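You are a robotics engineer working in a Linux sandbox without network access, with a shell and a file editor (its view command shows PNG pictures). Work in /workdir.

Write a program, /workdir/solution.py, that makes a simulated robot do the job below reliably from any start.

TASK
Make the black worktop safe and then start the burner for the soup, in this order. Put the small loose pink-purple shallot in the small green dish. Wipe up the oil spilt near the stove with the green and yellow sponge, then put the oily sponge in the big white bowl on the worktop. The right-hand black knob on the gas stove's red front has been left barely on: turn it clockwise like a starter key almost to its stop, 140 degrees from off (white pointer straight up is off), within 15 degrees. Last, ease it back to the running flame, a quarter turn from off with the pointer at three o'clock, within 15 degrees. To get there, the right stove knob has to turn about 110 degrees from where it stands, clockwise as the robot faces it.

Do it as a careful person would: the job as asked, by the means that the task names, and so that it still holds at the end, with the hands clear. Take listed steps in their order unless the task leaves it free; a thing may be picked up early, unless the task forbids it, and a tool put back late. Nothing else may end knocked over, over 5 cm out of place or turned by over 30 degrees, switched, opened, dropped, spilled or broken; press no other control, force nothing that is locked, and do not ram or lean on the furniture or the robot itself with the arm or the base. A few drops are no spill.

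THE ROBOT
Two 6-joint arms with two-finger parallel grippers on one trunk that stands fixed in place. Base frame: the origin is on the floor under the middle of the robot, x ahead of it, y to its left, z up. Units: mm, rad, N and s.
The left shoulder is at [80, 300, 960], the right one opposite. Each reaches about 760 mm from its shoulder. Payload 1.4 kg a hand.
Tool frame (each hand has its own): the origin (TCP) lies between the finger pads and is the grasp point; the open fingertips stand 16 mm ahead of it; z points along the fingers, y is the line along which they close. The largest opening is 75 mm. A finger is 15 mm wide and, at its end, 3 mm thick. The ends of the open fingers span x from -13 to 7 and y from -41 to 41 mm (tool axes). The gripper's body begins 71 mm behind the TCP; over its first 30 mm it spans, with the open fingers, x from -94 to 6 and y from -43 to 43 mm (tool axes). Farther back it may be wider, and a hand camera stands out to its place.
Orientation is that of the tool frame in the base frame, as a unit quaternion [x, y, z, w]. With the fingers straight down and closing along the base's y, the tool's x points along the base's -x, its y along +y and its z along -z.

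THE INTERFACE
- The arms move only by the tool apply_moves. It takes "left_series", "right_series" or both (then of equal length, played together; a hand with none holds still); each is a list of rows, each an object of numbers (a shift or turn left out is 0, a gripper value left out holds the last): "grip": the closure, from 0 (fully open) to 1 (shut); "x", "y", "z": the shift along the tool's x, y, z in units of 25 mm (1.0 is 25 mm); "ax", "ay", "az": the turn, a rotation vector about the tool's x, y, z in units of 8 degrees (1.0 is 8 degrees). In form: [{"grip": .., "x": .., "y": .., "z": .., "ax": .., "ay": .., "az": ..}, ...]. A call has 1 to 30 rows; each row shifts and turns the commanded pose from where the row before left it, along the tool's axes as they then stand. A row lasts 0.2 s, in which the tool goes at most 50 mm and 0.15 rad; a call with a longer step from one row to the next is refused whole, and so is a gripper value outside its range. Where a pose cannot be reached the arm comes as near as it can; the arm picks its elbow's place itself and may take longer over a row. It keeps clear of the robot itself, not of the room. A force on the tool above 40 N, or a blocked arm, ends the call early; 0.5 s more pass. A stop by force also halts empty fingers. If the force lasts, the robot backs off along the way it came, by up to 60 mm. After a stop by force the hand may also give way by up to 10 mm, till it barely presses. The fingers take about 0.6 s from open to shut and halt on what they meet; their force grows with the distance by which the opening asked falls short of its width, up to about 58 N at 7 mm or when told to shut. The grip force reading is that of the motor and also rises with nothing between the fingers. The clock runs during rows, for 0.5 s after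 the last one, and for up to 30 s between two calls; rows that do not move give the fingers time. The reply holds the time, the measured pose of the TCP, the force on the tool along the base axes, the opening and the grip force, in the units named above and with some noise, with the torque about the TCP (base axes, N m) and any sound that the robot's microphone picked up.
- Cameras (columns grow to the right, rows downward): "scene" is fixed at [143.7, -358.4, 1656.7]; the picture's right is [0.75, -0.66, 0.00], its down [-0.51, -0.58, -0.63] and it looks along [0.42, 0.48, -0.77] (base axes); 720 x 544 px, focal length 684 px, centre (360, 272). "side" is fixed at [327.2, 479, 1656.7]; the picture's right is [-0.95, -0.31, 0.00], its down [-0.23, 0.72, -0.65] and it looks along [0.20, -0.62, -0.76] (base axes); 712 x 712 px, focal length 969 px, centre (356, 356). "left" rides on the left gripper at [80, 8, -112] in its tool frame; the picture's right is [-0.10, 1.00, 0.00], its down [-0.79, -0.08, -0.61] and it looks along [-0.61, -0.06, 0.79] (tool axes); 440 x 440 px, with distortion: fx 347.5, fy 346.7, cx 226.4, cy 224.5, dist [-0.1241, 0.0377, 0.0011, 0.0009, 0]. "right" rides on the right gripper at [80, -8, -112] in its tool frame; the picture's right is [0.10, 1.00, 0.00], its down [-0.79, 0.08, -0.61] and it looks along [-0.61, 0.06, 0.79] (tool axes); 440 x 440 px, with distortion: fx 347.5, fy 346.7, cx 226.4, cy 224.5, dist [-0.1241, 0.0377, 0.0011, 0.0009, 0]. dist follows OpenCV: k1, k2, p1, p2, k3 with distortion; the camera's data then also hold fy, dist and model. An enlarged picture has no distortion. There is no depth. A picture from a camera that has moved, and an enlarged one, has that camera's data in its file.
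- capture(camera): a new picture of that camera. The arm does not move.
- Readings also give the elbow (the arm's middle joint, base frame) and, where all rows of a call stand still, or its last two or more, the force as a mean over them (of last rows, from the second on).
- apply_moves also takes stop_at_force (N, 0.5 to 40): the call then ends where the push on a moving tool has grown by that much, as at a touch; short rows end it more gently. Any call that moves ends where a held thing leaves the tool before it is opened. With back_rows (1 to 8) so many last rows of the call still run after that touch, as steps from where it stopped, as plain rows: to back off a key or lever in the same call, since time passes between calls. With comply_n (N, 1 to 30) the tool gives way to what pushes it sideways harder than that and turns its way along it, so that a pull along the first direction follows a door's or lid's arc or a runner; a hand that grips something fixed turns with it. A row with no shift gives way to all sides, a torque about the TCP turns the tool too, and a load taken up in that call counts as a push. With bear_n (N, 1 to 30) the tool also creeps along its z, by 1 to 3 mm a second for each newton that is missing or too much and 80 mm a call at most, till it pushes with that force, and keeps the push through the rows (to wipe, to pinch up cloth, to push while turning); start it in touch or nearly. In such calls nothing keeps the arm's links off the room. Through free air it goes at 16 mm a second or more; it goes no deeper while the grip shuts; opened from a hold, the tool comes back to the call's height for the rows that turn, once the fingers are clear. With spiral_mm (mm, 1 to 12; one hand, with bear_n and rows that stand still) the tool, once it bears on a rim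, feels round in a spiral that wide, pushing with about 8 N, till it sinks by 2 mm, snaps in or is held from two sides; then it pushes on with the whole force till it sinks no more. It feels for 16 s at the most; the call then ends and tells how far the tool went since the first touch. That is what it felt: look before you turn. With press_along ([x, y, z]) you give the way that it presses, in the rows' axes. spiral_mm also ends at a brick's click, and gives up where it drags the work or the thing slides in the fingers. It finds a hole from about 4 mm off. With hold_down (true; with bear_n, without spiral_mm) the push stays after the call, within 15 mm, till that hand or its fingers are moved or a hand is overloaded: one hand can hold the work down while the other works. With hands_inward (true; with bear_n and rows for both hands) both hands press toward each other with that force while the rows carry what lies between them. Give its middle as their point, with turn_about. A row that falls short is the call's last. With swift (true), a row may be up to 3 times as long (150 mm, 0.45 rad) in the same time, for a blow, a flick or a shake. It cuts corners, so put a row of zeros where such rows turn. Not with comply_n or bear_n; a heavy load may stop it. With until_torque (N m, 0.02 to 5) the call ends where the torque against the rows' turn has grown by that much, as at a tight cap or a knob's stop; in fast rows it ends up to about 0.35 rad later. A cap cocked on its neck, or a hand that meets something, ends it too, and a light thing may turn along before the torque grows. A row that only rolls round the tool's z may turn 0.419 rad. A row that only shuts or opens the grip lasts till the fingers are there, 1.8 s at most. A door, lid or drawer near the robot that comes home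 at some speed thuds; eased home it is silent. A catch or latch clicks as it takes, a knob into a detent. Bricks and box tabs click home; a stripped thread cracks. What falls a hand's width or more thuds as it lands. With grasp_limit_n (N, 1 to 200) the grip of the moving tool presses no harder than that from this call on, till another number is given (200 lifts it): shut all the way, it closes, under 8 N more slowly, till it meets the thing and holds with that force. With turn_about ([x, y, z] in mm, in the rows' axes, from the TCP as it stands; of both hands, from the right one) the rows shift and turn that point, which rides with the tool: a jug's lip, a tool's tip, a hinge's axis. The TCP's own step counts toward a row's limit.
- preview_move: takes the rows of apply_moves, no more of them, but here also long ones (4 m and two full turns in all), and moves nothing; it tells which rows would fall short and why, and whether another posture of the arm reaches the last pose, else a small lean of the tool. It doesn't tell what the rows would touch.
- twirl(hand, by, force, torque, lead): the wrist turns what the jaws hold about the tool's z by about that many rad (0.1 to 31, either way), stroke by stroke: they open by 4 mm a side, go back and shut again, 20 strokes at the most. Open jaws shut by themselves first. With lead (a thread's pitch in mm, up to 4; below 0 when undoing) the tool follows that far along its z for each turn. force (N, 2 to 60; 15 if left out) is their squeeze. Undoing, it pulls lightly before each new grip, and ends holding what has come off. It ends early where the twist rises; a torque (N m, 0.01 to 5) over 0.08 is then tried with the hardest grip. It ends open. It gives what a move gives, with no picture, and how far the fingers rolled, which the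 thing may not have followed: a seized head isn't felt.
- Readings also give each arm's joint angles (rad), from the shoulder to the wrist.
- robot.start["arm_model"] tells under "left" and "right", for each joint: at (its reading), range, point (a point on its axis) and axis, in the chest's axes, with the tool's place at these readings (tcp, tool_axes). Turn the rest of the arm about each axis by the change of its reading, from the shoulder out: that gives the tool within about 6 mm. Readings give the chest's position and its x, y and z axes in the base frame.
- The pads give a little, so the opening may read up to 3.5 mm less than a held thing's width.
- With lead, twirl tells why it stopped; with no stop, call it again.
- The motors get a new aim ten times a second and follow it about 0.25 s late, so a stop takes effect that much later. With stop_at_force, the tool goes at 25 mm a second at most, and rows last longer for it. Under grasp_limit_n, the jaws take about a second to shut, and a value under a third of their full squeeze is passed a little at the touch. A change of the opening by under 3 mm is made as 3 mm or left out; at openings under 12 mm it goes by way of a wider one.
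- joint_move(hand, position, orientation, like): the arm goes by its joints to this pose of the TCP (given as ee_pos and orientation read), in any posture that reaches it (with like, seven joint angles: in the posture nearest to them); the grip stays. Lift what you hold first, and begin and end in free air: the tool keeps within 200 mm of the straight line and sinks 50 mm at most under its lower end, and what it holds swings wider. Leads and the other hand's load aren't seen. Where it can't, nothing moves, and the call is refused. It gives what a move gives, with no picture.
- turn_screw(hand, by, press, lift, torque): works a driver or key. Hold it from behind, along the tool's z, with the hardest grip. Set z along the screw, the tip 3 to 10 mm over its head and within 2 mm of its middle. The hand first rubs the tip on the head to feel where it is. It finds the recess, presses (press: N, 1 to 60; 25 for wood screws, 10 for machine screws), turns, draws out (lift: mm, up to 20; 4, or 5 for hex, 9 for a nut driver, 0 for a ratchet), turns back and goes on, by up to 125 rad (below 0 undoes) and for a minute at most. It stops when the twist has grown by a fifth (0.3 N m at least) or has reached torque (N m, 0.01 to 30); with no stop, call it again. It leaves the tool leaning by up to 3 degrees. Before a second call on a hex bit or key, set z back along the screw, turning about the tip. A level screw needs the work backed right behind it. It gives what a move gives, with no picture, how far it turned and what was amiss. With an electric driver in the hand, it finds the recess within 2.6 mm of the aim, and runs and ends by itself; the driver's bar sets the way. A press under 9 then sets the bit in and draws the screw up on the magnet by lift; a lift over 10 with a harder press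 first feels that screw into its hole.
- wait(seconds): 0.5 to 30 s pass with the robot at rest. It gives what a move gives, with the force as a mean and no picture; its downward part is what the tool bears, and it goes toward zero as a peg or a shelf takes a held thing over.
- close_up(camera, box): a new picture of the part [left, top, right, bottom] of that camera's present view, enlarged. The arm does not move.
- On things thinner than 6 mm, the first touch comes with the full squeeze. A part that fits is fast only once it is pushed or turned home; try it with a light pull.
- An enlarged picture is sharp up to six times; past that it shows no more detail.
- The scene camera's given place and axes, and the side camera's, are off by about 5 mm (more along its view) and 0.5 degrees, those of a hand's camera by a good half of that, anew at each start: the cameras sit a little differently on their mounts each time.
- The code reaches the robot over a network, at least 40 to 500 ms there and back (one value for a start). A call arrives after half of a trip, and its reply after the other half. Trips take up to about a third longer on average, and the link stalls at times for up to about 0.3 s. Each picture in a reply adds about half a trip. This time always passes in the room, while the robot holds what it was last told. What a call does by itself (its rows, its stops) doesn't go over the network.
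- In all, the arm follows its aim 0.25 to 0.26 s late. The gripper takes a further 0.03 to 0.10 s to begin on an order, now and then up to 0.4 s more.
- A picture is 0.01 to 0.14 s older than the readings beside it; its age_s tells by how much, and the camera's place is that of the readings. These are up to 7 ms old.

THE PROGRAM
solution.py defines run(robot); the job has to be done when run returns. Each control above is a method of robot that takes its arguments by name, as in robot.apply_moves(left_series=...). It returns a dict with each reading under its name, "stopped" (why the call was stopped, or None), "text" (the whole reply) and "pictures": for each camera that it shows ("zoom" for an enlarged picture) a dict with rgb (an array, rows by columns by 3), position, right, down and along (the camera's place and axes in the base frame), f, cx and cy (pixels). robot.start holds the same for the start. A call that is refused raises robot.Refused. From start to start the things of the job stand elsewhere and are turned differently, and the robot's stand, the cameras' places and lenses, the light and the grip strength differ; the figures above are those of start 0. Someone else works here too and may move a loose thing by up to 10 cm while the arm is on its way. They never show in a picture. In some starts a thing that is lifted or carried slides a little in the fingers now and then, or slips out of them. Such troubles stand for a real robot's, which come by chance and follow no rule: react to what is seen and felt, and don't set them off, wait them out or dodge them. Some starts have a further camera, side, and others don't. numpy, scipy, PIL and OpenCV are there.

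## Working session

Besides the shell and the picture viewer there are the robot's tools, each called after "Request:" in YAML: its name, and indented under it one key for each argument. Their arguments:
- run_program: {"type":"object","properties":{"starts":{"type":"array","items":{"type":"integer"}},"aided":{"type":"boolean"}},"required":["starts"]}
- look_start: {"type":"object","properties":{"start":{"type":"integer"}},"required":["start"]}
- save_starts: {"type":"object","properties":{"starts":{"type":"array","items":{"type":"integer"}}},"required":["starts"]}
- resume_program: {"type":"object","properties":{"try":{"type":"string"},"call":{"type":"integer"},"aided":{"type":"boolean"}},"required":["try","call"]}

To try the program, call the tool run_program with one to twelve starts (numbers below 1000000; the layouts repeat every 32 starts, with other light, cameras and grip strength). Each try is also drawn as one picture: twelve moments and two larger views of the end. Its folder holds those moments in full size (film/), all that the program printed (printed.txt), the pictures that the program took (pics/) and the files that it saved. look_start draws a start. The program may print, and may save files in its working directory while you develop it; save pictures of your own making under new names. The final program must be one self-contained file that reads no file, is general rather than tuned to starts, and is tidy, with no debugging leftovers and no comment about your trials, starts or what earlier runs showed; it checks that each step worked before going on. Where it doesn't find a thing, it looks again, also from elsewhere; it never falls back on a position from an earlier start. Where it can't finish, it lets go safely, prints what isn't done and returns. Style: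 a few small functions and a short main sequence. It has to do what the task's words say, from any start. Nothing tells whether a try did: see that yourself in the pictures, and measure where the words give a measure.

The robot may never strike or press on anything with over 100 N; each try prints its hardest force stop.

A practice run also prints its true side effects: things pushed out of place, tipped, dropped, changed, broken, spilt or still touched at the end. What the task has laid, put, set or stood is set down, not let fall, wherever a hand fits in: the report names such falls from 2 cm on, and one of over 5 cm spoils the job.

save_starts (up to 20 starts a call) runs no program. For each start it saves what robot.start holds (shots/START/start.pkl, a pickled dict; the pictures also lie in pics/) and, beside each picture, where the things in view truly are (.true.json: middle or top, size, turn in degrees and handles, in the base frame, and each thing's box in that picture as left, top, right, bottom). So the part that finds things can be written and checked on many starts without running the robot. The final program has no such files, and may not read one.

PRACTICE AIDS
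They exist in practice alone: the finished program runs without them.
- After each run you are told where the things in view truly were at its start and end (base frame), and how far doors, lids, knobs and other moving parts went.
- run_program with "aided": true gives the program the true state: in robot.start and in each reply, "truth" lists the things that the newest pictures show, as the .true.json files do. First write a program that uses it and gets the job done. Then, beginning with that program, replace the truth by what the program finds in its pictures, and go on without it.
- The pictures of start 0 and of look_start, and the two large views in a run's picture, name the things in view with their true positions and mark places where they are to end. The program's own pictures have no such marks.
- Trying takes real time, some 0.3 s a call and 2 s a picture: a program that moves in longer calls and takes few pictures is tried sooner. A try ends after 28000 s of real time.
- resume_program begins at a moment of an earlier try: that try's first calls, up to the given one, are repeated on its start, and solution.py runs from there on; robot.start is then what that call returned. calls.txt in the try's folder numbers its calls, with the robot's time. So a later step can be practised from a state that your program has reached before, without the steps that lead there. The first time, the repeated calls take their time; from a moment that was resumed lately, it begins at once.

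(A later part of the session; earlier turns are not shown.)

Request:
run_program:
  starts: [192,194,196,198,199,202,205,207,211,214,218,223]

```text
start 192: the program ran to its end; ended at 229 s after 135 calls; force stops 0; side effects: none; picture: runs/026_start192/film.png
truly, at the start (base frame, mm): shallot middle [527.0, -100.0, 833.0], turned -33.0 degrees; sauce dish middle [645.0, -208.0, 831.0], turned -10.0 degrees; sponge middle [535.0, -196.0, 836.0]; noodle bowl middle [720.0, -50.0, 862.0], turned -90.0 degrees; right stove knob middle [603.0, 190.0, 892.0], turned to 30.0 degrees (shut 0.0, open 150.0); pot holder cloth middle [545.0, 265.0, 821.0], its own corners [[501.0, 367.0, 821.0], [492.0, 167.0, 821.0], [591.0, 163.0, 822.0], [600.0, 362.0, 821.0]], 100% lying open; bag of garlic middle [553.0, -380.0, 860.0], turned -90.0 degrees; lotus seed jar middle [610.0, -462.0, 885.0], turned -71.0 degrees; hand cream tube middle [560.0, -530.0, 935.0], turned -80.0 degrees; stove rag middle [546.0, 537.0, 821.0], its own corners [[479.0, 627.0, 821.0], [514.0, 431.0, 821.0], [612.0, 447.0, 822.0], [577.0, 644.0, 821.0]], 100% lying open; rice sack middle [290.0, -410.0, 597.0], turned -90.0 degrees; fermented tofu jar middle [637.0, -536.0, 870.0], turned -90.0 degrees; candied fruit tin middle [730.0, -380.0, 895.0], turned -80.0 degrees; bag of bags middle [449.0, -441.0, 601.0], turned -90.0 degrees; lime soda can middle [550.0, -630.0, 885.0], turned -75.0 degrees; bag of rice crackers middle [731.0, -380.0, 1020.0], turned -80.0 degrees
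truly, at the end (base frame, mm): shallot middle [652.0, -202.0, 838.0], turned -58.0 degrees; sauce dish middle [645.0, -208.0, 831.0], turned -10.0 degrees; sponge middle [720.0, -49.0, 860.0]; noodle bowl middle [717.0, -50.0, 862.0], turned -84.0 degrees; right stove knob middle [603.0, 190.0, 892.0], turned to 93.3 degrees (shut 0.0, open 150.0); pot holder cloth middle [545.0, 265.0, 821.0], its own corners [[501.0, 367.0, 821.0], [492.0, 167.0, 821.0], [591.0, 163.0, 822.0], [600.0, 362.0, 821.0]], 100% lying open; bag of garlic middle [553.0, -380.0, 860.0], turned -90.0 degrees; lotus seed jar middle [610.0, -462.0, 885.0], turned -71.0 degrees; hand cream tube middle [560.0, -530.0, 935.0], turned -80.0 degrees; stove rag middle [546.0, 537.0, 821.0], its own corners [[479.0, 627.0, 821.0], [514.0, 431.0, 821.0], [612.0, 447.0, 822.0], [577.0, 644.0, 821.0]], 100% lying open; bag of rice crackers middle [731.0, -380.0, 1020.0], turned -80.0 degrees; candied fruit tin middle [730.0, -380.0, 895.0], turned -80.0 degrees; spatula middle [765.0, -190.0, 968.0], turned -90.0 degrees; spatula middle [775.0, -190.0, 975.0], turned -90.0 degrees; fermented tofu jar middle [637.0, -536.0, 870.0], turned -90.0 degrees; spatula middle [785.0, -190.0, 982.0], turned -90.0 degrees
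truly, parts that move: right stove knob turns from 0 (shut) to 150 (open) degrees: 30 at the start, 30 to 137.4 on the way, 93.3 at the end

start 194: the program ran to its end; ended at 236 s after 136 calls; force stops 0; side effects: sponge was let fall 2 cm into its place; picture: runs/026_start194/film.png
truly, at the start (base frame, mm): shallot middle [609.0, -147.0, 833.0], turned 100.0 degrees; sauce dish middle [730.0, -250.0, 831.0], turned -90.0 degrees; sponge middle [585.0, -239.0, 836.0]; noodle bowl middle [770.0, -100.0, 862.0], turned -90.0 degrees; right stove knob middle [653.0, 140.0, 892.0], turned to 30.0 degrees (shut 0.0, open 150.0); pot holder cloth middle [595.0, 215.0, 821.0], its own corners [[551.0, 317.0, 821.0], [542.0, 117.0, 821.0], [641.0, 113.0, 822.0], [650.0, 312.0, 821.0]], 100% lying open; bag of garlic middle [603.0, -430.0, 860.0], turned -90.0 degrees; stove rag middle [596.0, 487.0, 821.0], its own corners [[529.0, 577.0, 821.0], [564.0, 381.0, 821.0], [662.0, 397.0, 822.0], [627.0, 594.0, 821.0]], 100% lying open; rice sack middle [340.0, -460.0, 597.0], turned -90.0 degrees; tan hand towel middle [286.0, 593.0, 800.0], its own corners [[159.0, 619.0, 714.0], [356.0, 487.0, 713.0], [443.0, 623.0, 824.0], [244.0, 750.0, 823.0]], 64% lying open; lotus seed jar middle [660.0, -512.0, 885.0], turned -71.0 degrees; hand cream tube middle [610.0, -580.0, 935.0], turned -80.0 degrees; bag of bags middle [499.0, -491.0, 601.0], turned -90.0 degrees; left stove knob middle [653.0, 610.0, 892.0], turned to 0.0 degrees (shut 0.0, open 150.0); candied fruit tin middle [780.0, -430.0, 895.0], turned -80.0 degrees; fermented tofu jar middle [687.0, -586.0, 870.0], turned -90.0 degrees
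truly, at the end (base frame, mm): shallot middle [722.0, -256.0, 838.0], turned 102.0 degrees; sauce dish middle [730.0, -250.0, 831.0], turned -90.0 degrees; sponge middle [766.0, -101.0, 860.0]; noodle bowl middle [764.0, -99.0, 862.0], turned -82.0 degrees; right stove knob middle [653.0, 140.0, 892.0], turned to 92.7 degrees (shut 0.0, open 150.0); pot holder cloth middle [595.0, 215.0, 821.0], its own corners [[551.0, 317.0, 821.0], [542.0, 117.0, 821.0], [641.0, 113.0, 822.0], [650.0, 312.0, 821.0]], 100% lying open; bag of garlic middle [603.0, -430.0, 860.0], turned -90.0 degrees; stove rag middle [596.0, 487.0, 821.0], its own corners [[529.0, 577.0, 821.0], [564.0, 381.0, 821.0], [662.0, 397.0, 822.0], [627.0, 594.0, 821.0]], 100% lying open; lotus seed jar middle [660.0, -512.0, 885.0], turned -71.0 degrees; hand cream tube middle [610.0, -580.0, 935.0], turned -80.0 degrees; tan hand towel middle [286.0, 593.0, 800.0], its own corners [[159.0, 619.0, 714.0], [356.0, 487.0, 713.0], [443.0, 623.0, 824.0], [244.0, 750.0, 823.0]], 64% lying open; spatula middle [815.0, -240.0, 968.0], turned -90.0 degrees; bag of rice crackers middle [781.0, -430.0, 1020.0], turned -80.0 degrees; spatula middle [825.0, -240.0, 975.0], turned -90.0 degrees; candied fruit tin middle [780.0, -430.0, 895.0], turned -80.0 degrees; rice sack middle [340.0, -460.0, 597.0], turned -90.0 degrees
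truly, parts that move: right stove knob turns from 0 (shut) to 150 (open) degrees: 30 at the start, 30 to 136.5 on the way, 92.7 at the end; left stove knob turns from 0 (shut) to 150 (open) degrees: 0 at the start, 0 to 0 on the way, 0 at the end

start 196: the program ran to its end; ended at 258 s after 124 calls; force stops 0; side effects: sponge was let fall 2 cm into its place; picture: runs/026_start196/film.png
truly, at the start (base frame, mm): shallot middle [558.0, -117.0, 833.0], turned 11.0 degrees; sauce dish middle [701.0, -247.0, 831.0], turned 90.0 degrees; sponge middle [586.0, -283.0, 836.0]; noodle bowl middle [770.0, -100.0, 862.0], turned -90.0 degrees; right stove knob middle [653.0, 140.0, 892.0], turned to 30.0 degrees (shut 0.0, open 150.0); pot holder cloth middle [595.0, 215.0, 821.0], its own corners [[551.0, 317.0, 821.0], [542.0, 117.0, 821.0], [641.0, 113.0, 822.0], [650.0, 312.0, 821.0]], 100% lying open; bag of garlic middle [603.0, -430.0, 860.0], turned -90.0 degrees; stove rag middle [596.0, 487.0, 821.0], its own corners [[529.0, 577.0, 821.0], [564.0, 381.0, 821.0], [662.0, 397.0, 822.0], [627.0, 594.0, 821.0]], 100% lying open; tan hand towel middle [286.0, 593.0, 800.0], its own corners [[159.0, 619.0, 714.0], [356.0, 487.0, 713.0], [443.0, 623.0, 824.0], [244.0, 750.0, 823.0]], 64% lying open; rice sack middle [340.0, -460.0, 597.0], turned -90.0 degrees; lotus seed jar middle [660.0, -512.0, 885.0], turned -71.0 degrees; hand cream tube middle [610.0, -580.0, 935.0], turned -80.0 degrees; bag of bags middle [499.0, -491.0, 601.0], turned -90.0 degrees; left stove knob middle [653.0, 610.0, 892.0], turned to 0.0 degrees (shut 0.0, open 150.0); candied fruit tin middle [780.0, -430.0, 895.0], turned -80.0 degrees; bag of rice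 crackers middle [781.0, -430.0, 1020.0], turned -80.0 degrees
truly, at the end (base frame, mm): shallot middle [703.0, -248.0, 839.0], turned -23.0 degrees; sauce dish middle [701.0, -247.0, 831.0], turned 90.0 degrees; sponge middle [771.0, -99.0, 860.0]; noodle bowl middle [770.0, -100.0, 862.0], turned -91.0 degrees; right stove knob middle [653.0, 140.0, 892.0], turned to 90.6 degrees (shut 0.0, open 150.0); pot holder cloth middle [595.0, 215.0, 821.0], its own corners [[551.0, 317.0, 821.0], [542.0, 117.0, 821.0], [641.0, 113.0, 822.0], [650.0, 312.0, 821.0]], 100% lying open; bag of garlic middle [603.0, -430.0, 860.0], turned -90.0 degrees; stove rag middle [596.0, 487.0, 821.0], its own corners [[529.0, 577.0, 821.0], [564.0, 381.0, 821.0], [662.0, 397.0, 822.0], [627.0, 594.0, 821.0]], 100% lying open; lotus seed jar middle [660.0, -512.0, 885.0], turned -71.0 degrees; hand cream tube middle [610.0, -580.0, 935.0], turned -80.0 degrees; tan hand towel middle [286.0, 593.0, 800.0], its own corners [[159.0, 619.0, 714.0], [356.0, 487.0, 713.0], [443.0, 623.0, 824.0], [244.0, 750.0, 823.0]], 64% lying open; spatula middle [815.0, -240.0, 968.0], turned -90.0 degrees; spatula middle [825.0, -240.0, 975.0], turned -90.0 degrees; bag of rice crackers middle [781.0, -430.0, 1020.0], turned -80.0 degrees; candied fruit tin middle [780.0, -430.0, 895.0], turned -80.0 degrees; rice sack middle [340.0, -460.0, 597.0], turned -90.0 degrees
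truly, parts that move: right stove knob turns from 0 (shut) to 150 (open) degrees: 30 at the start, 29.8 to 142.1 on the way, 90.6 at the end; left stove knob turns from 0 (shut) to 150 (open) degrees: 0 at the start, 0 to 0 on the way, 0 at the end

start 198: the program ran to its end; ended at 217 s after 128 calls; force stops 0; side effects: sponge was let fall 2 cm into its place; picture: runs/026_start198/film.png
truly, at the start (base frame, mm): shallot middle [601.0, -92.0, 833.0], turned 150.0 degrees; sauce dish middle [730.0, -200.0, 831.0], turned -90.0 degrees; sponge middle [585.0, -235.0, 836.0]; noodle bowl middle [770.0, -50.0, 862.0], turned -90.0 degrees; right stove knob middle [653.0, 190.0, 892.0], turned to 30.0 degrees (shut 0.0, open 150.0); pot holder cloth middle [595.0, 265.0, 821.0], its own corners [[551.0, 367.0, 821.0], [542.0, 167.0, 821.0], [641.0, 163.0, 822.0], [650.0, 362.0, 821.0]], 100% lying open; bag of garlic middle [603.0, -380.0, 860.0], turned -90.0 degrees; rice sack middle [340.0, -410.0, 597.0], turned -90.0 degrees; lotus seed jar middle [660.0, -462.0, 885.0], turned -71.0 degrees; stove rag middle [596.0, 537.0, 821.0], its own corners [[529.0, 627.0, 821.0], [564.0, 431.0, 821.0], [662.0, 447.0, 822.0], [627.0, 644.0, 821.0]], 100% lying open; hand cream tube middle [610.0, -530.0, 935.0], turned -80.0 degrees; bag of bags middle [499.0, -441.0, 601.0], turned -90.0 degrees; tan hand towel middle [286.0, 643.0, 800.0], its own corners [[159.0, 669.0, 714.0], [356.0, 537.0, 713.0], [443.0, 673.0, 824.0], [244.0, 800.0, 823.0]], 64% lying open; fermented tofu jar middle [687.0, -536.0, 870.0], turned -90.0 degrees; lime soda can middle [600.0, -630.0, 885.0], turned -75.0 degrees; candied fruit tin middle [780.0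, -380.0, 895.0], turned -80.0 degrees
truly, at the end (base frame, mm): shallot middle [721.0, -204.0, 838.0], turned 102.0 degrees; sauce dish middle [730.0, -200.0, 831.0], turned -90.0 degrees; sponge middle [766.0, -56.0, 861.0]; noodle bowl middle [766.0, -53.0, 862.0], turned -97.0 degrees; right stove knob middle [653.0, 190.0, 892.0], turned to 93.6 degrees (shut 0.0, open 150.0); pot holder cloth middle [595.0, 265.0, 821.0], its own corners [[551.0, 367.0, 821.0], [542.0, 167.0, 821.0], [641.0, 163.0, 822.0], [650.0, 362.0, 821.0]], 100% lying open; bag of garlic middle [603.0, -380.0, 860.0], turned -90.0 degrees; lotus seed jar middle [660.0, -462.0, 885.0], turned -71.0 degrees; hand cream tube middle [610.0, -530.0, 935.0], turned -80.0 degrees; stove rag middle [596.0, 537.0, 821.0], its own corners [[529.0, 627.0, 821.0], [564.0, 431.0, 821.0], [662.0, 447.0, 822.0], [627.0, 644.0, 821.0]], 100% lying open; rice sack middle [340.0, -410.0, 597.0], turned -90.0 degrees; bag of rice crackers middle [781.0, -380.0, 1020.0], turned -80.0 degrees; candied fruit tin middle [780.0, -380.0, 895.0], turned -80.0 degrees; fermented tofu jar middle [687.0, -536.0, 870.0], turned -90.0 degrees; spatula middle [815.0, -190.0, 968.0], turned -90.0 degrees; spatula middle [825.0, -190.0, 975.0], turned -90.0 degrees
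truly, parts that move: right stove knob turns from 0 (shut) to 150 (open) degrees: 30 at the start, 30 to 133.9 on the way, 93.6 at the end

start 199: the program ran to its end; ended at 285 s after 133 calls; force stops 0; side effects: none; picture: runs/026_start199/film.png
truly, at the start (base frame, mm): shallot middle [584.0, -29.0, 833.0], turned 106.0 degrees; sauce dish middle [680.0, -150.0, 831.0], turned -90.0 degrees; sponge middle [561.0, -176.0, 836.0]; noodle bowl middle [720.0, 0.0, 862.0], turned -90.0 degrees; right stove knob middle [603.0, 240.0, 892.0], turned to 30.0 degrees (shut 0.0, open 150.0); bag of garlic middle [553.0, -330.0, 860.0], turned -90.0 degrees; pot holder cloth middle [545.0, 315.0, 821.0], its own corners [[501.0, 417.0, 821.0], [492.0, 217.0, 821.0], [591.0, 213.0, 822.0], [600.0, 412.0, 821.0]], 100% lying open; lotus seed jar middle [610.0, -412.0, 885.0], turned -71.0 degrees; hand cream tube middle [560.0, -480.0, 935.0], turned -80.0 degrees; fermented tofu jar middle [637.0, -486.0, 870.0], turned -90.0 degrees; rice sack middle [290.0, -360.0, 597.0], turned -90.0 degrees; lime soda can middle [550.0, -580.0, 885.0], turned -75.0 degrees; stove rag middle [546.0, 587.0, 821.0], its own corners [[479.0, 677.0, 821.0], [514.0, 481.0, 821.0], [612.0, 497.0, 822.0], [577.0, 694.0, 821.0]], 100% lying open; candied fruit tin middle [730.0, -330.0, 895.0], turned -80.0 degrees; bag of bags middle [449.0, -391.0, 601.0], turned -90.0 degrees; bag of rice crackers middle [731.0, -330.0, 1020.0], turned -80.0 degrees
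truly, at the end (base frame, mm): shallot middle [670.0, -145.0, 838.0], turned 60.0 degrees; sauce dish middle [680.0, -150.0, 831.0], turned -90.0 degrees; sponge middle [719.0, -4.0, 860.0]; noodle bowl middle [719.0, -1.0, 862.0], turned -90.0 degrees; right stove knob middle [603.0, 240.0, 892.0], turned to 93.4 degrees (shut 0.0, open 150.0); bag of garlic middle [553.0, -330.0, 860.0], turned -90.0 degrees; pot holder cloth middle [545.0, 315.0, 821.0], its own corners [[501.0, 417.0, 821.0], [492.0, 217.0, 821.0], [591.0, 213.0, 822.0], [600.0, 412.0, 821.0]], 100% lying open; hand cream tube middle [560.0, -480.0, 935.0], turned -80.0 degrees; lotus seed jar middle [610.0, -412.0, 885.0], turned -71.0 degrees; bag of rice crackers middle [731.0, -330.0, 1020.0], turned -80.0 degrees; candied fruit tin middle [730.0, -330.0, 895.0], turned -80.0 degrees; fermented tofu jar middle [637.0, -486.0, 870.0], turned -90.0 degrees; lime soda can middle [550.0, -580.0, 885.0], turned -75.0 degrees; spatula middle [765.0, -140.0, 968.0], turned -90.0 degrees; spatula middle [775.0, -140.0, 975.0], turned -90.0 degrees; small pot middle [795.0, 250.0, 1025.0], turned -80.0 degrees
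truly, parts that move: right stove knob turns from 0 (shut) to 150 (open) degrees: 30 at the start, 30 to 138.5 on the way, 93.4 at the end

start 202: the program ran to its end; ended at 218 s after 122 calls; force stops 0; side effects: sponge was let fall 3 cm into its place; picture: runs/026_start202/film.png
truly, at the start (base frame, mm): shallot middle [578.0, -79.0, 833.0], turned 12.0 degrees; sauce dish middle [680.0, -200.0, 831.0], turned -90.0 degrees; sponge middle [571.0, -211.0, 836.0]; noodle bowl middle [720.0, -50.0, 862.0], turned -90.0 degrees; right stove knob middle [603.0, 190.0, 892.0], turned to 30.0 degrees (shut 0.0, open 150.0); pot holder cloth middle [545.0, 265.0, 821.0], its own corners [[501.0, 367.0, 821.0], [492.0, 167.0, 821.0], [591.0, 163.0, 822.0], [600.0, 362.0, 821.0]], 100% lying open; bag of garlic middle [553.0, -380.0, 860.0], turned -90.0 degrees; lotus seed jar middle [610.0, -462.0, 885.0], turned -71.0 degrees; hand cream tube middle [560.0, -530.0, 935.0], turned -80.0 degrees; stove rag middle [546.0, 537.0, 821.0], its own corners [[479.0, 627.0, 821.0], [514.0, 431.0, 821.0], [612.0, 447.0, 822.0], [577.0, 644.0, 821.0]], 100% lying open; rice sack middle [290.0, -410.0, 597.0], turned -90.0 degrees; fermented tofu jar middle [637.0, -536.0, 870.0], turned -90.0 degrees; candied fruit tin middle [730.0, -380.0, 895.0], turned -80.0 degrees; bag of bags middle [449.0, -441.0, 601.0], turned -90.0 degrees; lime soda can middle [550.0, -630.0, 885.0], turned -75.0 degrees; bag of rice crackers middle [731.0, -380.0, 1020.0], turned -80.0 degrees
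truly, at the end (base frame, mm): shallot middle [679.0, -189.0, 838.0], turned 10.0 degrees; sauce dish middle [680.0, -200.0, 831.0], turned -90.0 degrees; sponge middle [719.0, -53.0, 859.0]; noodle bowl middle [720.0, -50.0, 862.0], turned -90.0 degrees; right stove knob middle [603.0, 190.0, 892.0], turned to 92.8 degrees (shut 0.0, open 150.0); pot holder cloth middle [545.0, 265.0, 821.0], its own corners [[501.0, 367.0, 821.0], [492.0, 167.0, 821.0], [591.0, 163.0, 822.0], [600.0, 362.0, 821.0]], 100% lying open; bag of garlic middle [553.0, -380.0, 860.0], turned -90.0 degrees; lotus seed jar middle [610.0, -462.0, 885.0], turned -71.0 degrees; hand cream tube middle [560.0, -530.0, 935.0], turned -80.0 degrees; bag of rice crackers middle [731.0, -380.0, 1020.0], turned -80.0 degrees; stove rag middle [546.0, 537.0, 821.0], its own corners [[479.0, 627.0, 821.0], [514.0, 431.0, 821.0], [612.0, 447.0, 822.0], [577.0, 644.0, 821.0]], 100% lying open; candied fruit tin middle [730.0, -380.0, 895.0], turned -80.0 degrees; spatula middle [765.0, -190.0, 968.0], turned -90.0 degrees; spatula middle [775.0, -190.0, 975.0], turned -90.0 degrees; spatula middle [785.0, -190.0, 982.0], turned -90.0 degrees; fermented tofu jar middle [637.0, -536.0, 870.0], turned -90.0 degrees
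truly, parts that move: right stove knob turns from 0 (shut) to 150 (open) degrees: 30 at the start, 30 to 134.7 on the way, 92.8 at the end

start 205: the program ran to its end; ended at 267 s after 147 calls; force stops 0; side effects: none; picture: runs/026_start205/film.png
truly, at the start (base frame, mm): shallot middle [562.0, -197.0, 833.0], turned -79.0 degrees; sauce dish middle [652.0, -270.0, 831.0], turned -12.0 degrees; sponge middle [536.0, -307.0, 836.0]; noodle bowl middle [720.0, -100.0, 862.0], turned -90.0 degrees; right stove knob middle [603.0, 140.0, 892.0], turned to 30.0 degrees (shut 0.0, open 150.0); pot holder cloth middle [545.0, 215.0, 821.0], its own corners [[501.0, 317.0, 821.0], [492.0, 117.0, 821.0], [591.0, 113.0, 822.0], [600.0, 312.0, 821.0]], 100% lying open; bag of garlic middle [553.0, -430.0, 860.0], turned -90.0 degrees; stove rag middle [546.0, 487.0, 821.0], its own corners [[479.0, 577.0, 821.0], [514.0, 381.0, 821.0], [612.0, 397.0, 822.0], [577.0, 594.0, 821.0]], 100% lying open; lotus seed jar middle [610.0, -512.0, 885.0], turned -71.0 degrees; hand cream tube middle [560.0, -580.0, 935.0], turned -80.0 degrees; rice sack middle [290.0, -460.0, 597.0], turned -90.0 degrees; tan hand towel middle [236.0, 593.0, 800.0], its own corners [[109.0, 619.0, 714.0], [306.0, 487.0, 713.0], [393.0, 623.0, 824.0], [194.0, 750.0, 823.0]], 64% lying open; candied fruit tin middle [730.0, -430.0, 895.0], turned -80.0 degrees; fermented tofu jar middle [637.0, -586.0, 870.0], turned -90.0 degrees; left stove knob middle [603.0, 610.0, 892.0], turned to 0.0 degrees (shut 0.0, open 150.0); bag of bags middle [449.0, -491.0, 601.0], turned -90.0 degrees
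truly, at the end (base frame, mm): shallot middle [662.0, -270.0, 838.0], turned -89.0 degrees; sauce dish middle [652.0, -270.0, 831.0], turned -12.0 degrees; sponge middle [722.0, -101.0, 861.0]; noodle bowl middle [716.0, -100.0, 862.0], turned -84.0 degrees; right stove knob middle [603.0, 140.0, 892.0], turned to 92.1 degrees (shut 0.0, open 150.0); pot holder cloth middle [545.0, 215.0, 821.0], its own corners [[501.0, 317.0, 821.0], [492.0, 117.0, 821.0], [591.0, 113.0, 822.0], [600.0, 312.0, 821.0]], 100% lying open; bag of garlic middle [553.0, -430.0, 860.0], turned -90.0 degrees; stove rag middle [546.0, 487.0, 821.0], its own corners [[479.0, 577.0, 821.0], [514.0, 381.0, 821.0], [612.0, 397.0, 822.0], [577.0, 594.0, 821.0]], 100% lying open; lotus seed jar middle [610.0, -512.0, 885.0], turned -71.0 degrees; spatula middle [765.0, -240.0, 968.0], turned -90.0 degrees; hand cream tube middle [560.0, -580.0, 935.0], turned -80.0 degrees; spatula middle [775.0, -240.0, 975.0], turned -90.0 degrees; bag of rice crackers middle [731.0, -430.0, 1020.0], turned -80.0 degrees; spatula middle [785.0, -240.0, 982.0], turned -90.0 degrees; candied fruit tin middle [730.0, -430.0, 895.0], turned -80.0 degrees; small pot middle [795.0, 150.0, 1025.0], turned -80.0 degrees
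truly, parts that move: right stove knob turns from 0 (shut) to 150 (open) degrees: 30 at the start, 30 to 140.3 on the way, 92.1 at the end; left stove knob turns from 0 (shut) to 150 (open) degrees: 0 at the start, 0 to 0 on the way, 0 at the end

start 207: the program ran to its end; ended at 213 s after 128 calls; force stops 0; side effects: sponge was let fall 2 cm into its place; picture: runs/026_start207/film.png
truly, at the start (base frame, mm): shallot middle [526.0, -116.0, 833.0], turned 176.0 degrees; sauce dish middle [680.0, -200.0, 831.0], turned -90.0 degrees; sponge middle [538.0, -205.0, 836.0]; noodle bowl middle [746.0, -26.0, 862.0], turned 173.0 degrees; right stove knob middle [603.0, 190.0, 892.0], turned to 30.0 degrees (shut 0.0, open 150.0); pot holder cloth middle [545.0, 265.0, 821.0], its own corners [[501.0, 367.0, 821.0], [492.0, 167.0, 821.0], [591.0, 163.0, 822.0], [600.0, 362.0, 821.0]], 100% lying open; bag of garlic middle [553.0, -380.0, 860.0], turned -90.0 degrees; lotus seed jar middle [610.0, -462.0, 885.0], turned -71.0 degrees; hand cream tube middle [560.0, -530.0, 935.0], turned -80.0 degrees; stove rag middle [546.0, 537.0, 821.0], its own corners [[479.0, 627.0, 821.0], [514.0, 431.0, 821.0], [612.0, 447.0, 822.0], [577.0, 644.0, 821.0]], 100% lying open; rice sack middle [290.0, -410.0, 597.0], turned -90.0 degrees; fermented tofu jar middle [637.0, -536.0, 870.0], turned -90.0 degrees; candied fruit tin middle [730.0, -380.0, 895.0], turned -80.0 degrees; bag of bags middle [449.0, -441.0, 601.0], turned -90.0 degrees; lime soda can middle [550.0, -630.0, 885.0], turned -75.0 degrees; bag of rice crackers middle [731.0, -380.0, 1020.0], turned -80.0 degrees
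truly, at the end (base frame, mm): shallot middle [674.0, -208.0, 838.0], turned 163.0 degrees; sauce dish middle [680.0, -200.0, 831.0], turned -90.0 degrees; sponge middle [743.0, -28.0, 860.0]; noodle bowl middle [744.0, -27.0, 862.0], turned 170.0 degrees; right stove knob middle [603.0, 190.0, 892.0], turned to 92.9 degrees (shut 0.0, open 150.0); pot holder cloth middle [545.0, 265.0, 821.0], its own corners [[501.0, 367.0, 821.0], [492.0, 167.0, 821.0], [591.0, 163.0, 822.0], [600.0, 362.0, 821.0]], 100% lying open; bag of garlic middle [553.0, -380.0, 860.0], turned -90.0 degrees; lotus seed jar middle [610.0, -462.0, 885.0], turned -71.0 degrees; hand cream tube middle [560.0, -530.0, 935.0], turned -80.0 degrees; bag of rice crackers middle [731.0, -380.0, 1020.0], turned -80.0 degrees; stove rag middle [546.0, 537.0, 821.0], its own corners [[479.0, 627.0, 821.0], [514.0, 431.0, 821.0], [612.0, 447.0, 822.0], [577.0, 644.0, 821.0]], 100% lying open; candied fruit tin middle [730.0, -380.0, 895.0], turned -80.0 degrees; spatula middle [765.0, -190.0, 968.0], turned -90.0 degrees; spatula middle [775.0, -190.0, 975.0], turned -90.0 degrees; fermented tofu jar middle [637.0, -536.0, 870.0], turned -90.0 degrees; spatula middle [785.0, -190.0, 982.0], turned -90.0 degrees
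truly, parts that move: right stove knob turns from 0 (shut) to 150 (open) degrees: 30 at the start, 30 to 139.1 on the way, 92.9 at the end

start 211: the program ran to its end; ended at 300 s after 147 calls; force stops 0; side effects: none; picture: runs/026_start211/film.png
truly, at the start (base frame, mm): shallot middle [522.0, -131.0, 833.0], turned -173.0 degrees; sauce dish middle [680.0, -250.0, 831.0], turned -90.0 degrees; sponge middle [552.0, -233.0, 836.0]; noodle bowl middle [759.0, -75.0, 862.0], turned 4.0 degrees; right stove knob middle [603.0, 140.0, 892.0], turned to 30.0 degrees (shut 0.0, open 150.0); pot holder cloth middle [545.0, 215.0, 821.0], its own corners [[501.0, 317.0, 821.0], [492.0, 117.0, 821.0], [591.0, 113.0, 822.0], [600.0, 312.0, 821.0]], 100% lying open; bag of garlic middle [553.0, -430.0, 860.0], turned -90.0 degrees; stove rag middle [546.0, 487.0, 821.0], its own corners [[479.0, 577.0, 821.0], [514.0, 381.0, 821.0], [612.0, 397.0, 822.0], [577.0, 594.0, 821.0]], 100% lying open; lotus seed jar middle [610.0, -512.0, 885.0], turned -71.0 degrees; hand cream tube middle [560.0, -580.0, 935.0], turned -80.0 degrees; rice sack middle [290.0, -460.0, 597.0], turned -90.0 degrees; tan hand towel middle [236.0, 593.0, 800.0], its own corners [[109.0, 619.0, 714.0], [306.0, 487.0, 713.0], [393.0, 623.0, 824.0], [194.0, 750.0, 823.0]], 64% lying open; candied fruit tin middle [730.0, -430.0, 895.0], turned -80.0 degrees; fermented tofu jar middle [637.0, -586.0, 870.0], turned -90.0 degrees; bag of bags middle [449.0, -491.0, 601.0], turned -90.0 degrees; left stove knob middle [603.0, 610.0, 892.0], turned to 0.0 degrees (shut 0.0, open 150.0)
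truly, at the end (base frame, mm): shallot middle [675.0, -251.0, 839.0], turned 177.0 degrees; sauce dish middle [680.0, -250.0, 831.0], turned -90.0 degrees; sponge middle [754.0, -77.0, 861.0]; noodle bowl middle [758.0, -75.0, 862.0], turned 4.0 degrees; right stove knob middle [603.0, 140.0, 892.0], turned to 93.1 degrees (shut 0.0, open 150.0); pot holder cloth middle [545.0, 215.0, 821.0], its own corners [[501.0, 317.0, 821.0], [492.0, 117.0, 821.0], [591.0, 113.0, 822.0], [600.0, 312.0, 821.0]], 100% lying open; bag of garlic middle [553.0, -430.0, 860.0], turned -90.0 degrees; stove rag middle [546.0, 487.0, 821.0], its own corners [[479.0, 577.0, 821.0], [514.0, 381.0, 821.0], [612.0, 397.0, 822.0], [577.0, 594.0, 821.0]], 100% lying open; lotus seed jar middle [610.0, -512.0, 885.0], turned -71.0 degrees; hand cream tube middle [560.0, -580.0, 935.0], turned -80.0 degrees; spatula middle [765.0, -240.0, 968.0], turned -90.0 degrees; spatula middle [775.0, -240.0, 975.0], turned -90.0 degrees; bag of rice crackers middle [731.0, -430.0, 1020.0], turned -80.0 degrees; candied fruit tin middle [730.0, -430.0, 895.0], turned -80.0 degrees; spatula middle [785.0, -240.0, 982.0], turned -90.0 degrees; small pot middle [795.0, 150.0, 1025.0], turned -80.0 degrees
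truly, parts that move: right stove knob turns from 0 (shut) to 150 (open) degrees: 30 at the start, 30 to 135.7 on the way, 93.1 at the end; left stove knob turns from 0 (shut) to 150 (open) degrees: 0 at the start, 0 to 0 on the way, 0 at the end

start 214: the program ran to its end; ended at 249 s after 131 calls; force stops 0; side effects: none; picture: runs/026_start214/film.png
truly, at the start (base frame, mm): shallot middle [534.0, -147.0, 833.0], turned 119.0 degrees; sauce dish middle [680.0, -250.0, 831.0], turned -90.0 degrees; sponge middle [541.0, -259.0, 836.0]; noodle bowl middle [713.0, -74.0, 862.0], turned 179.0 degrees; right stove knob middle [603.0, 140.0, 892.0], turned to 30.0 degrees (shut 0.0, open 150.0); pot holder cloth middle [545.0, 215.0, 821.0], its own corners [[501.0, 317.0, 821.0], [492.0, 117.0, 821.0], [591.0, 113.0, 822.0], [600.0, 312.0, 821.0]], 100% lying open; bag of garlic middle [553.0, -430.0, 860.0], turned -90.0 degrees; stove rag middle [546.0, 487.0, 821.0], its own corners [[479.0, 577.0, 821.0], [514.0, 381.0, 821.0], [612.0, 397.0, 822.0], [577.0, 594.0, 821.0]], 100% lying open; lotus seed jar middle [610.0, -512.0, 885.0], turned -71.0 degrees; hand cream tube middle [560.0, -580.0, 935.0], turned -80.0 degrees; rice sack middle [290.0, -460.0, 597.0], turned -90.0 degrees; tan hand towel middle [236.0, 593.0, 800.0], its own corners [[109.0, 619.0, 714.0], [306.0, 487.0, 713.0], [393.0, 623.0, 824.0], [194.0, 750.0, 823.0]], 64% lying open; candied fruit tin middle [730.0, -430.0, 895.0], turned -80.0 degrees; left stove knob middle [603.0, 610.0, 892.0], turned to 0.0 degrees (shut 0.0, open 150.0); fermented tofu jar middle [637.0, -586.0, 870.0], turned -90.0 degrees; bag of bags middle [449.0, -491.0, 601.0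], turned -90.0 degrees
truly, at the end (base frame, mm): shallot middle [676.0, -255.0, 838.0], turned 130.0 degrees; sauce dish middle [680.0, -250.0, 831.0], turned -90.0 degrees; sponge middle [712.0, -67.0, 861.0]; noodle bowl middle [713.0, -74.0, 862.0], turned 179.0 degrees; right stove knob middle [603.0, 140.0, 892.0], turned to 93.9 degrees (shut 0.0, open 150.0); pot holder cloth middle [545.0, 215.0, 821.0], its own corners [[501.0, 317.0, 821.0], [492.0, 117.0, 821.0], [591.0, 113.0, 822.0], [600.0, 312.0, 821.0]], 100% lying open; bag of garlic middle [553.0, -430.0, 860.0], turned -90.0 degrees; stove rag middle [546.0, 487.0, 821.0], its own corners [[479.0, 577.0, 821.0], [514.0, 381.0, 821.0], [612.0, 397.0, 822.0], [577.0, 594.0, 821.0]], 100% lying open; lotus seed jar middle [610.0, -512.0, 885.0], turned -71.0 degrees; spatula middle [765.0, -240.0, 968.0], turned -90.0 degrees; hand cream tube middle [560.0, -580.0, 935.0], turned -80.0 degrees; spatula middle [775.0, -240.0, 975.0], turned -90.0 degrees; bag of rice crackers middle [731.0, -430.0, 1020.0], turned -80.0 degrees; spatula middle [785.0, -240.0, 982.0], turned -90.0 degrees; candied fruit tin middle [730.0, -430.0, 895.0], turned -80.0 degrees; small pot middle [795.0, 150.0, 1025.0], turned -80.0 degrees
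truly, parts that move: right stove knob turns from 0 (shut) to 150 (open) degrees: 30 at the start, 30 to 136.8 on the way, 93.9 at the end; left stove knob turns from 0 (shut) to 150 (open) degrees: 0 at the start, 0 to 0 on the way, 0 at the end

start 218: the program ran to its end; ended at 240 s after 147 calls; force stops 0; side effects: none; picture: runs/026_start218/film.png
truly, at the start (base frame, mm): shallot middle [591.0, -176.0, 833.0], turned -73.0 degrees; sauce dish middle [680.0, -250.0, 831.0], turned -90.0 degrees; sponge middle [572.0, -284.0, 836.0]; noodle bowl middle [720.0, -100.0, 862.0], turned -90.0 degrees; right stove knob middle [603.0, 140.0, 892.0], turned to 30.0 degrees (shut 0.0, open 150.0); pot holder cloth middle [545.0, 215.0, 821.0], its own corners [[501.0, 317.0, 821.0], [492.0, 117.0, 821.0], [591.0, 113.0, 822.0], [600.0, 312.0, 821.0]], 100% lying open; bag of garlic middle [553.0, -430.0, 860.0], turned -90.0 degrees; stove rag middle [546.0, 487.0, 821.0], its own corners [[479.0, 577.0, 821.0], [514.0, 381.0, 821.0], [612.0, 397.0, 822.0], [577.0, 594.0, 821.0]], 100% lying open; lotus seed jar middle [610.0, -512.0, 885.0], turned -71.0 degrees; hand cream tube middle [560.0, -580.0, 935.0], turned -80.0 degrees; rice sack middle [290.0, -460.0, 597.0], turned -90.0 degrees; tan hand towel middle [236.0, 593.0, 800.0], its own corners [[109.0, 619.0, 714.0], [306.0, 487.0, 713.0], [393.0, 623.0, 824.0], [194.0, 750.0, 823.0]], 64% lying open; candied fruit tin middle [730.0, -430.0, 895.0], turned -80.0 degrees; left stove knob middle [603.0, 610.0, 892.0], turned to 0.0 degrees (shut 0.0, open 150.0); fermented tofu jar middle [637.0, -586.0, 870.0], turned -90.0 degrees; bag of bags middle [449.0, -491.0,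 601.0], turned -90.0 degrees
truly, at the end (base frame, mm): shallot middle [691.0, -249.0, 838.0], turned -80.0 degrees; sauce dish middle [680.0, -250.0, 831.0], turned -90.0 degrees; sponge middle [722.0, -100.0, 860.0]; noodle bowl middle [718.0, -99.0, 862.0], turned -86.0 degrees; right stove knob middle [603.0, 140.0, 892.0], turned to 91.9 degrees (shut 0.0, open 150.0); pot holder cloth middle [545.0, 215.0, 821.0], its own corners [[501.0, 317.0, 821.0], [492.0, 117.0, 821.0], [591.0, 113.0, 822.0], [600.0, 312.0, 821.0]], 100% lying open; bag of garlic middle [553.0, -430.0, 860.0], turned -90.0 degrees; stove rag middle [546.0, 487.0, 821.0], its own corners [[479.0, 577.0, 821.0], [514.0, 381.0, 821.0], [612.0, 397.0, 822.0], [577.0, 594.0, 821.0]], 100% lying open; lotus seed jar middle [610.0, -512.0, 885.0], turned -71.0 degrees; hand cream tube middle [560.0, -580.0, 935.0], turned -80.0 degrees; spatula middle [765.0, -240.0, 968.0], turned -90.0 degrees; spatula middle [775.0, -240.0, 975.0], turned -90.0 degrees; bag of rice crackers middle [731.0, -430.0, 1020.0], turned -80.0 degrees; candied fruit tin middle [730.0, -430.0, 895.0], turned -80.0 degrees; spatula middle [785.0, -240.0, 982.0], turned -90.0 degrees; small pot middle [795.0, 150.0, 1025.0], turned -80.0 degrees
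truly, parts that move: right stove knob turns from 0 (shut) to 150 (open) degrees: 30 at the start, 30 to 135.6 on the way, 91.9 at the end; left stove knob turns from 0 (shut) to 150 (open) degrees: 0 at the start, 0 to 0 on the way, 0 at the end

start 223: the program ran to its end; ended at 181 s after 110 calls; force stops 12, the hardest at 40 N; side effects: bench sponge is still touched; picture: runs/026_start223/film.png
truly, at the start (base frame, mm): shallot middle [560.0, -104.0, 833.0], turned 107.0 degrees; sauce dish middle [680.0, -200.0, 831.0], turned -90.0 degrees; sponge middle [551.0, -207.0, 836.0]; noodle bowl middle [720.0, -50.0, 862.0], turned -90.0 degrees; right stove knob middle [603.0, 190.0, 892.0], turned to 30.0 degrees (shut 0.0, open 150.0); pot holder cloth middle [545.0, 265.0, 821.0], its own corners [[501.0, 367.0, 821.0], [492.0, 167.0, 821.0], [591.0, 163.0, 822.0], [600.0, 362.0, 821.0]], 100% lying open; bag of garlic middle [553.0, -380.0, 860.0], turned -90.0 degrees; lotus seed jar middle [610.0, -462.0, 885.0], turned -71.0 degrees; hand cream tube middle [560.0, -530.0, 935.0], turned -80.0 degrees; stove rag middle [546.0, 537.0, 821.0], its own corners [[479.0, 627.0, 821.0], [514.0, 431.0, 821.0], [612.0, 447.0, 822.0], [577.0, 644.0, 821.0]], 100% lying open; rice sack middle [290.0, -410.0, 597.0], turned -90.0 degrees; fermented tofu jar middle [637.0, -536.0, 870.0], turned -90.0 degrees; candied fruit tin middle [730.0, -380.0, 895.0], turned -80.0 degrees; bag of bags middle [449.0, -441.0, 601.0], turned -90.0 degrees; bag of rice crackers middle [731.0, -380.0, 1020.0], turned -80.0 degrees; tan hand towel middle [236.0, 643.0, 800.0], its own corners [[109.0, 669.0, 714.0], [306.0, 537.0, 713.0], [393.0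, 673.0, 824.0], [194.0, 800.0, 823.0]], 64% lying open
truly, at the end (base frame, mm): shallot middle [668.0, -202.0, 838.0], turned 94.0 degrees; sauce dish middle [680.0, -200.0, 831.0], turned -90.0 degrees; sponge middle [672.0, -70.0, 892.0]; noodle bowl middle [706.0, -55.0, 870.0], turned -88.0 degrees; right stove knob middle [603.0, 190.0, 892.0], turned to 30.0 degrees (shut 0.0, open 150.0); spatula middle [765.0, -190.0, 968.0], turned -90.0 degrees; spatula middle [775.0, -190.0, 975.0], turned -90.0 degrees; utensil pot middle [800.0, -190.0, 905.0], turned -90.0 degrees; spatula middle [785.0, -190.0, 982.0], turned -90.0 degrees; pot holder cloth middle [545.0, 265.0, 821.0], its own corners [[501.0, 367.0, 821.0], [492.0, 167.0, 821.0], [591.0, 163.0, 822.0], [600.0, 362.0, 821.0]], 100% lying open; rice vinegar bottle middle [930.0, -170.0, 930.0], turned -71.0 degrees; honey bottle middle [880.0, -270.0, 915.0], turned -70.0 degrees; candied fruit tin middle [730.0, -380.0, 895.0], turned -80.0 degrees; bag of garlic middle [553.0, -380.0, 860.0], turned -90.0 degrees; small pot middle [795.0, 200.0, 1025.0], turned -80.0 degrees; bag of rice crackers middle [731.0, -380.0, 1020.0], turned -80.0 degrees
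truly, parts that move: right stove knob turns from 0 (shut) to 150 (open) degrees: 30 at the start, 30 to 30 on the way, 30 at the end
ght arm was stopped: stopped in row 1 (right hand): the force on the tool passed its limit at 40 N (the readings are from after the stop); the commanded pose is now the measured one.
Trying again, as the right arm was stopped: stopped in row 4 (right hand): the force on the tool passed its limit at 40 N (the readings are from after the stop); the commanded pose is now the measured one.
Trying again, as the right arm was stopped: stopped in row 4 (right hand): the force on the tool passed its limit at 40 N (the readings are from after the stop); the commanded pose is now the measured one.
Trying again, as the right arm was stopped: stopped in row 4 (right hand): the force on the tool passed its limit at 40 N (the readings are from after the stop); the commanded pose is now the measured one.
Trying again, as the right arm was stopped: stopped in row 2 (right hand): the force on the tool passed its limit at 40 N (the readings are from after the stop); the commanded pose is now the measured one.
Stopped, as the right arm was stopped: stopped in row 4 (right hand): the force on the tool passed its limit at 40 N (the readings are from after the stop); the commanded pose is now the measured one.  Not done: put sponge in bowl, start burner.
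Trying again, as the right arm was stopped: stopped in row 2 (right hand): the force on the tool passed its limit at 40 N (the readings are from after the stop); the commanded pose is now the measured one.
Trying again, as the right arm was stopped: stopped in row 3 (right hand): the force on the tool passed its limit at 40 N (the readings are from after the stop); the commanded pose is now the measured one.
Trying again, as the right arm was stopped: stopped in row 3 (right hand): the force on the tool passed its limit at 40 N (the readings are from after the stop); the commanded pose is now the measured one.
Trying again, as the right arm was stopped: stopped in row 3 (right hand): the force on the tool passed its limit at 40 N (the readings are from after the stop); the commanded pose is now the measured one.
Trying again, as the right arm was stopped: stopped in row 3 (right hand): the force on the tool passed its limit at 40 N (the readings are from after the stop); the commanded pose is now the measured one.
The hands are not clear, as the right arm was stopped: stopped in row 3 (right hand): the force on the tool passed its limit at 40 N (the readings are from after the stop); the commanded pose is now the measured one.
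```

```bash
cd /workdir; cut -c1-170 runs/026_start223/printed.txt | head -4; sed -n '82,112p' runs/026_start223/calls.txt | tr '\n' ';'; ls runs/026_start223/pics | grep png | tail -9; ls runs/026_start223/film; python3 - <<'E'
import cv2, numpy as np, glob
fs=sorted(glob.glob('runs/026_start223/pics/*.png'))[-5:]
ims=[]
for f in fs:
    a=cv2.resize(cv2.imread(f),(400,400))[::-1,::-1].copy(); cv2.putText(a,f[-13:-4],(3,14),0,0.5,(0,0,255),1); ims.append(a)
ims.append(np.zeros_like(ims[0]))
cv2.imwrite('dev/m2.png',np.vstack([np.hstack(ims[:3]),np.hstack(ims[3:6])]))
E
```

```text
Trying again, as the right arm was stopped: stopped in row 1 (right hand): the force on the tool passed its limit at 40 N (the readings are from after the stop); the comm
Trying again, as the right arm was stopped: stopped in row 4 (right hand): the force on the tool passed its limit at 40 N (the readings are from after the stop); the comm
Trying again, as the right arm was stopped: stopped in row 4 (right hand): the force on the tool passed its limit at 40 N (the readings are from after the stop); the comm
Trying again, as the right arm was stopped: stopped in row 4 (right hand): the force on the tool passed its limit at 40 N (the readings are from after the stop); the comm
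82 135.7 s apply_moves;83 137.3 s apply_moves;84 139.6 s apply_moves;85 142.4 s apply_moves;86 143.8 s apply_moves;87 147.0 s apply_moves;88 147.2 s capture;89 150.3 s apply_moves;90 150.4 s capture;91 153.2 s apply_moves;92 153.3 s capture;93 156.9 s apply_moves;94 157.0 s capture;95 160.0 s apply_moves;96 161.6 s apply_moves;97 163.0 s apply_moves;98 163.7 s apply_moves;99 164.9 s apply_moves;100 166.5 s apply_moves;101 167.9 s apply_moves;102 169.0 s apply_moves;103 170.2 s apply_moves;104 173.5 s apply_moves;105 174.5 s apply_moves;106 175.8 s apply_moves;107 177.0 s apply_moves;108 178.2 s apply_moves;109 179.3 s apply_moves;110 180.6 s apply_moves;064_right.png
069_right.png
071_right.png
074_right.png
077_right.png
110_left.png
113_left.png
115_left.png
117_left.png
00_0s.png
01_10s.png
02_28s.png
03_40s.png
04_57s.png
05_73s.png
06_92s.png
07_108s.png
08_126s.png
09_142s.png
10_169s.png
11_181s.png
```

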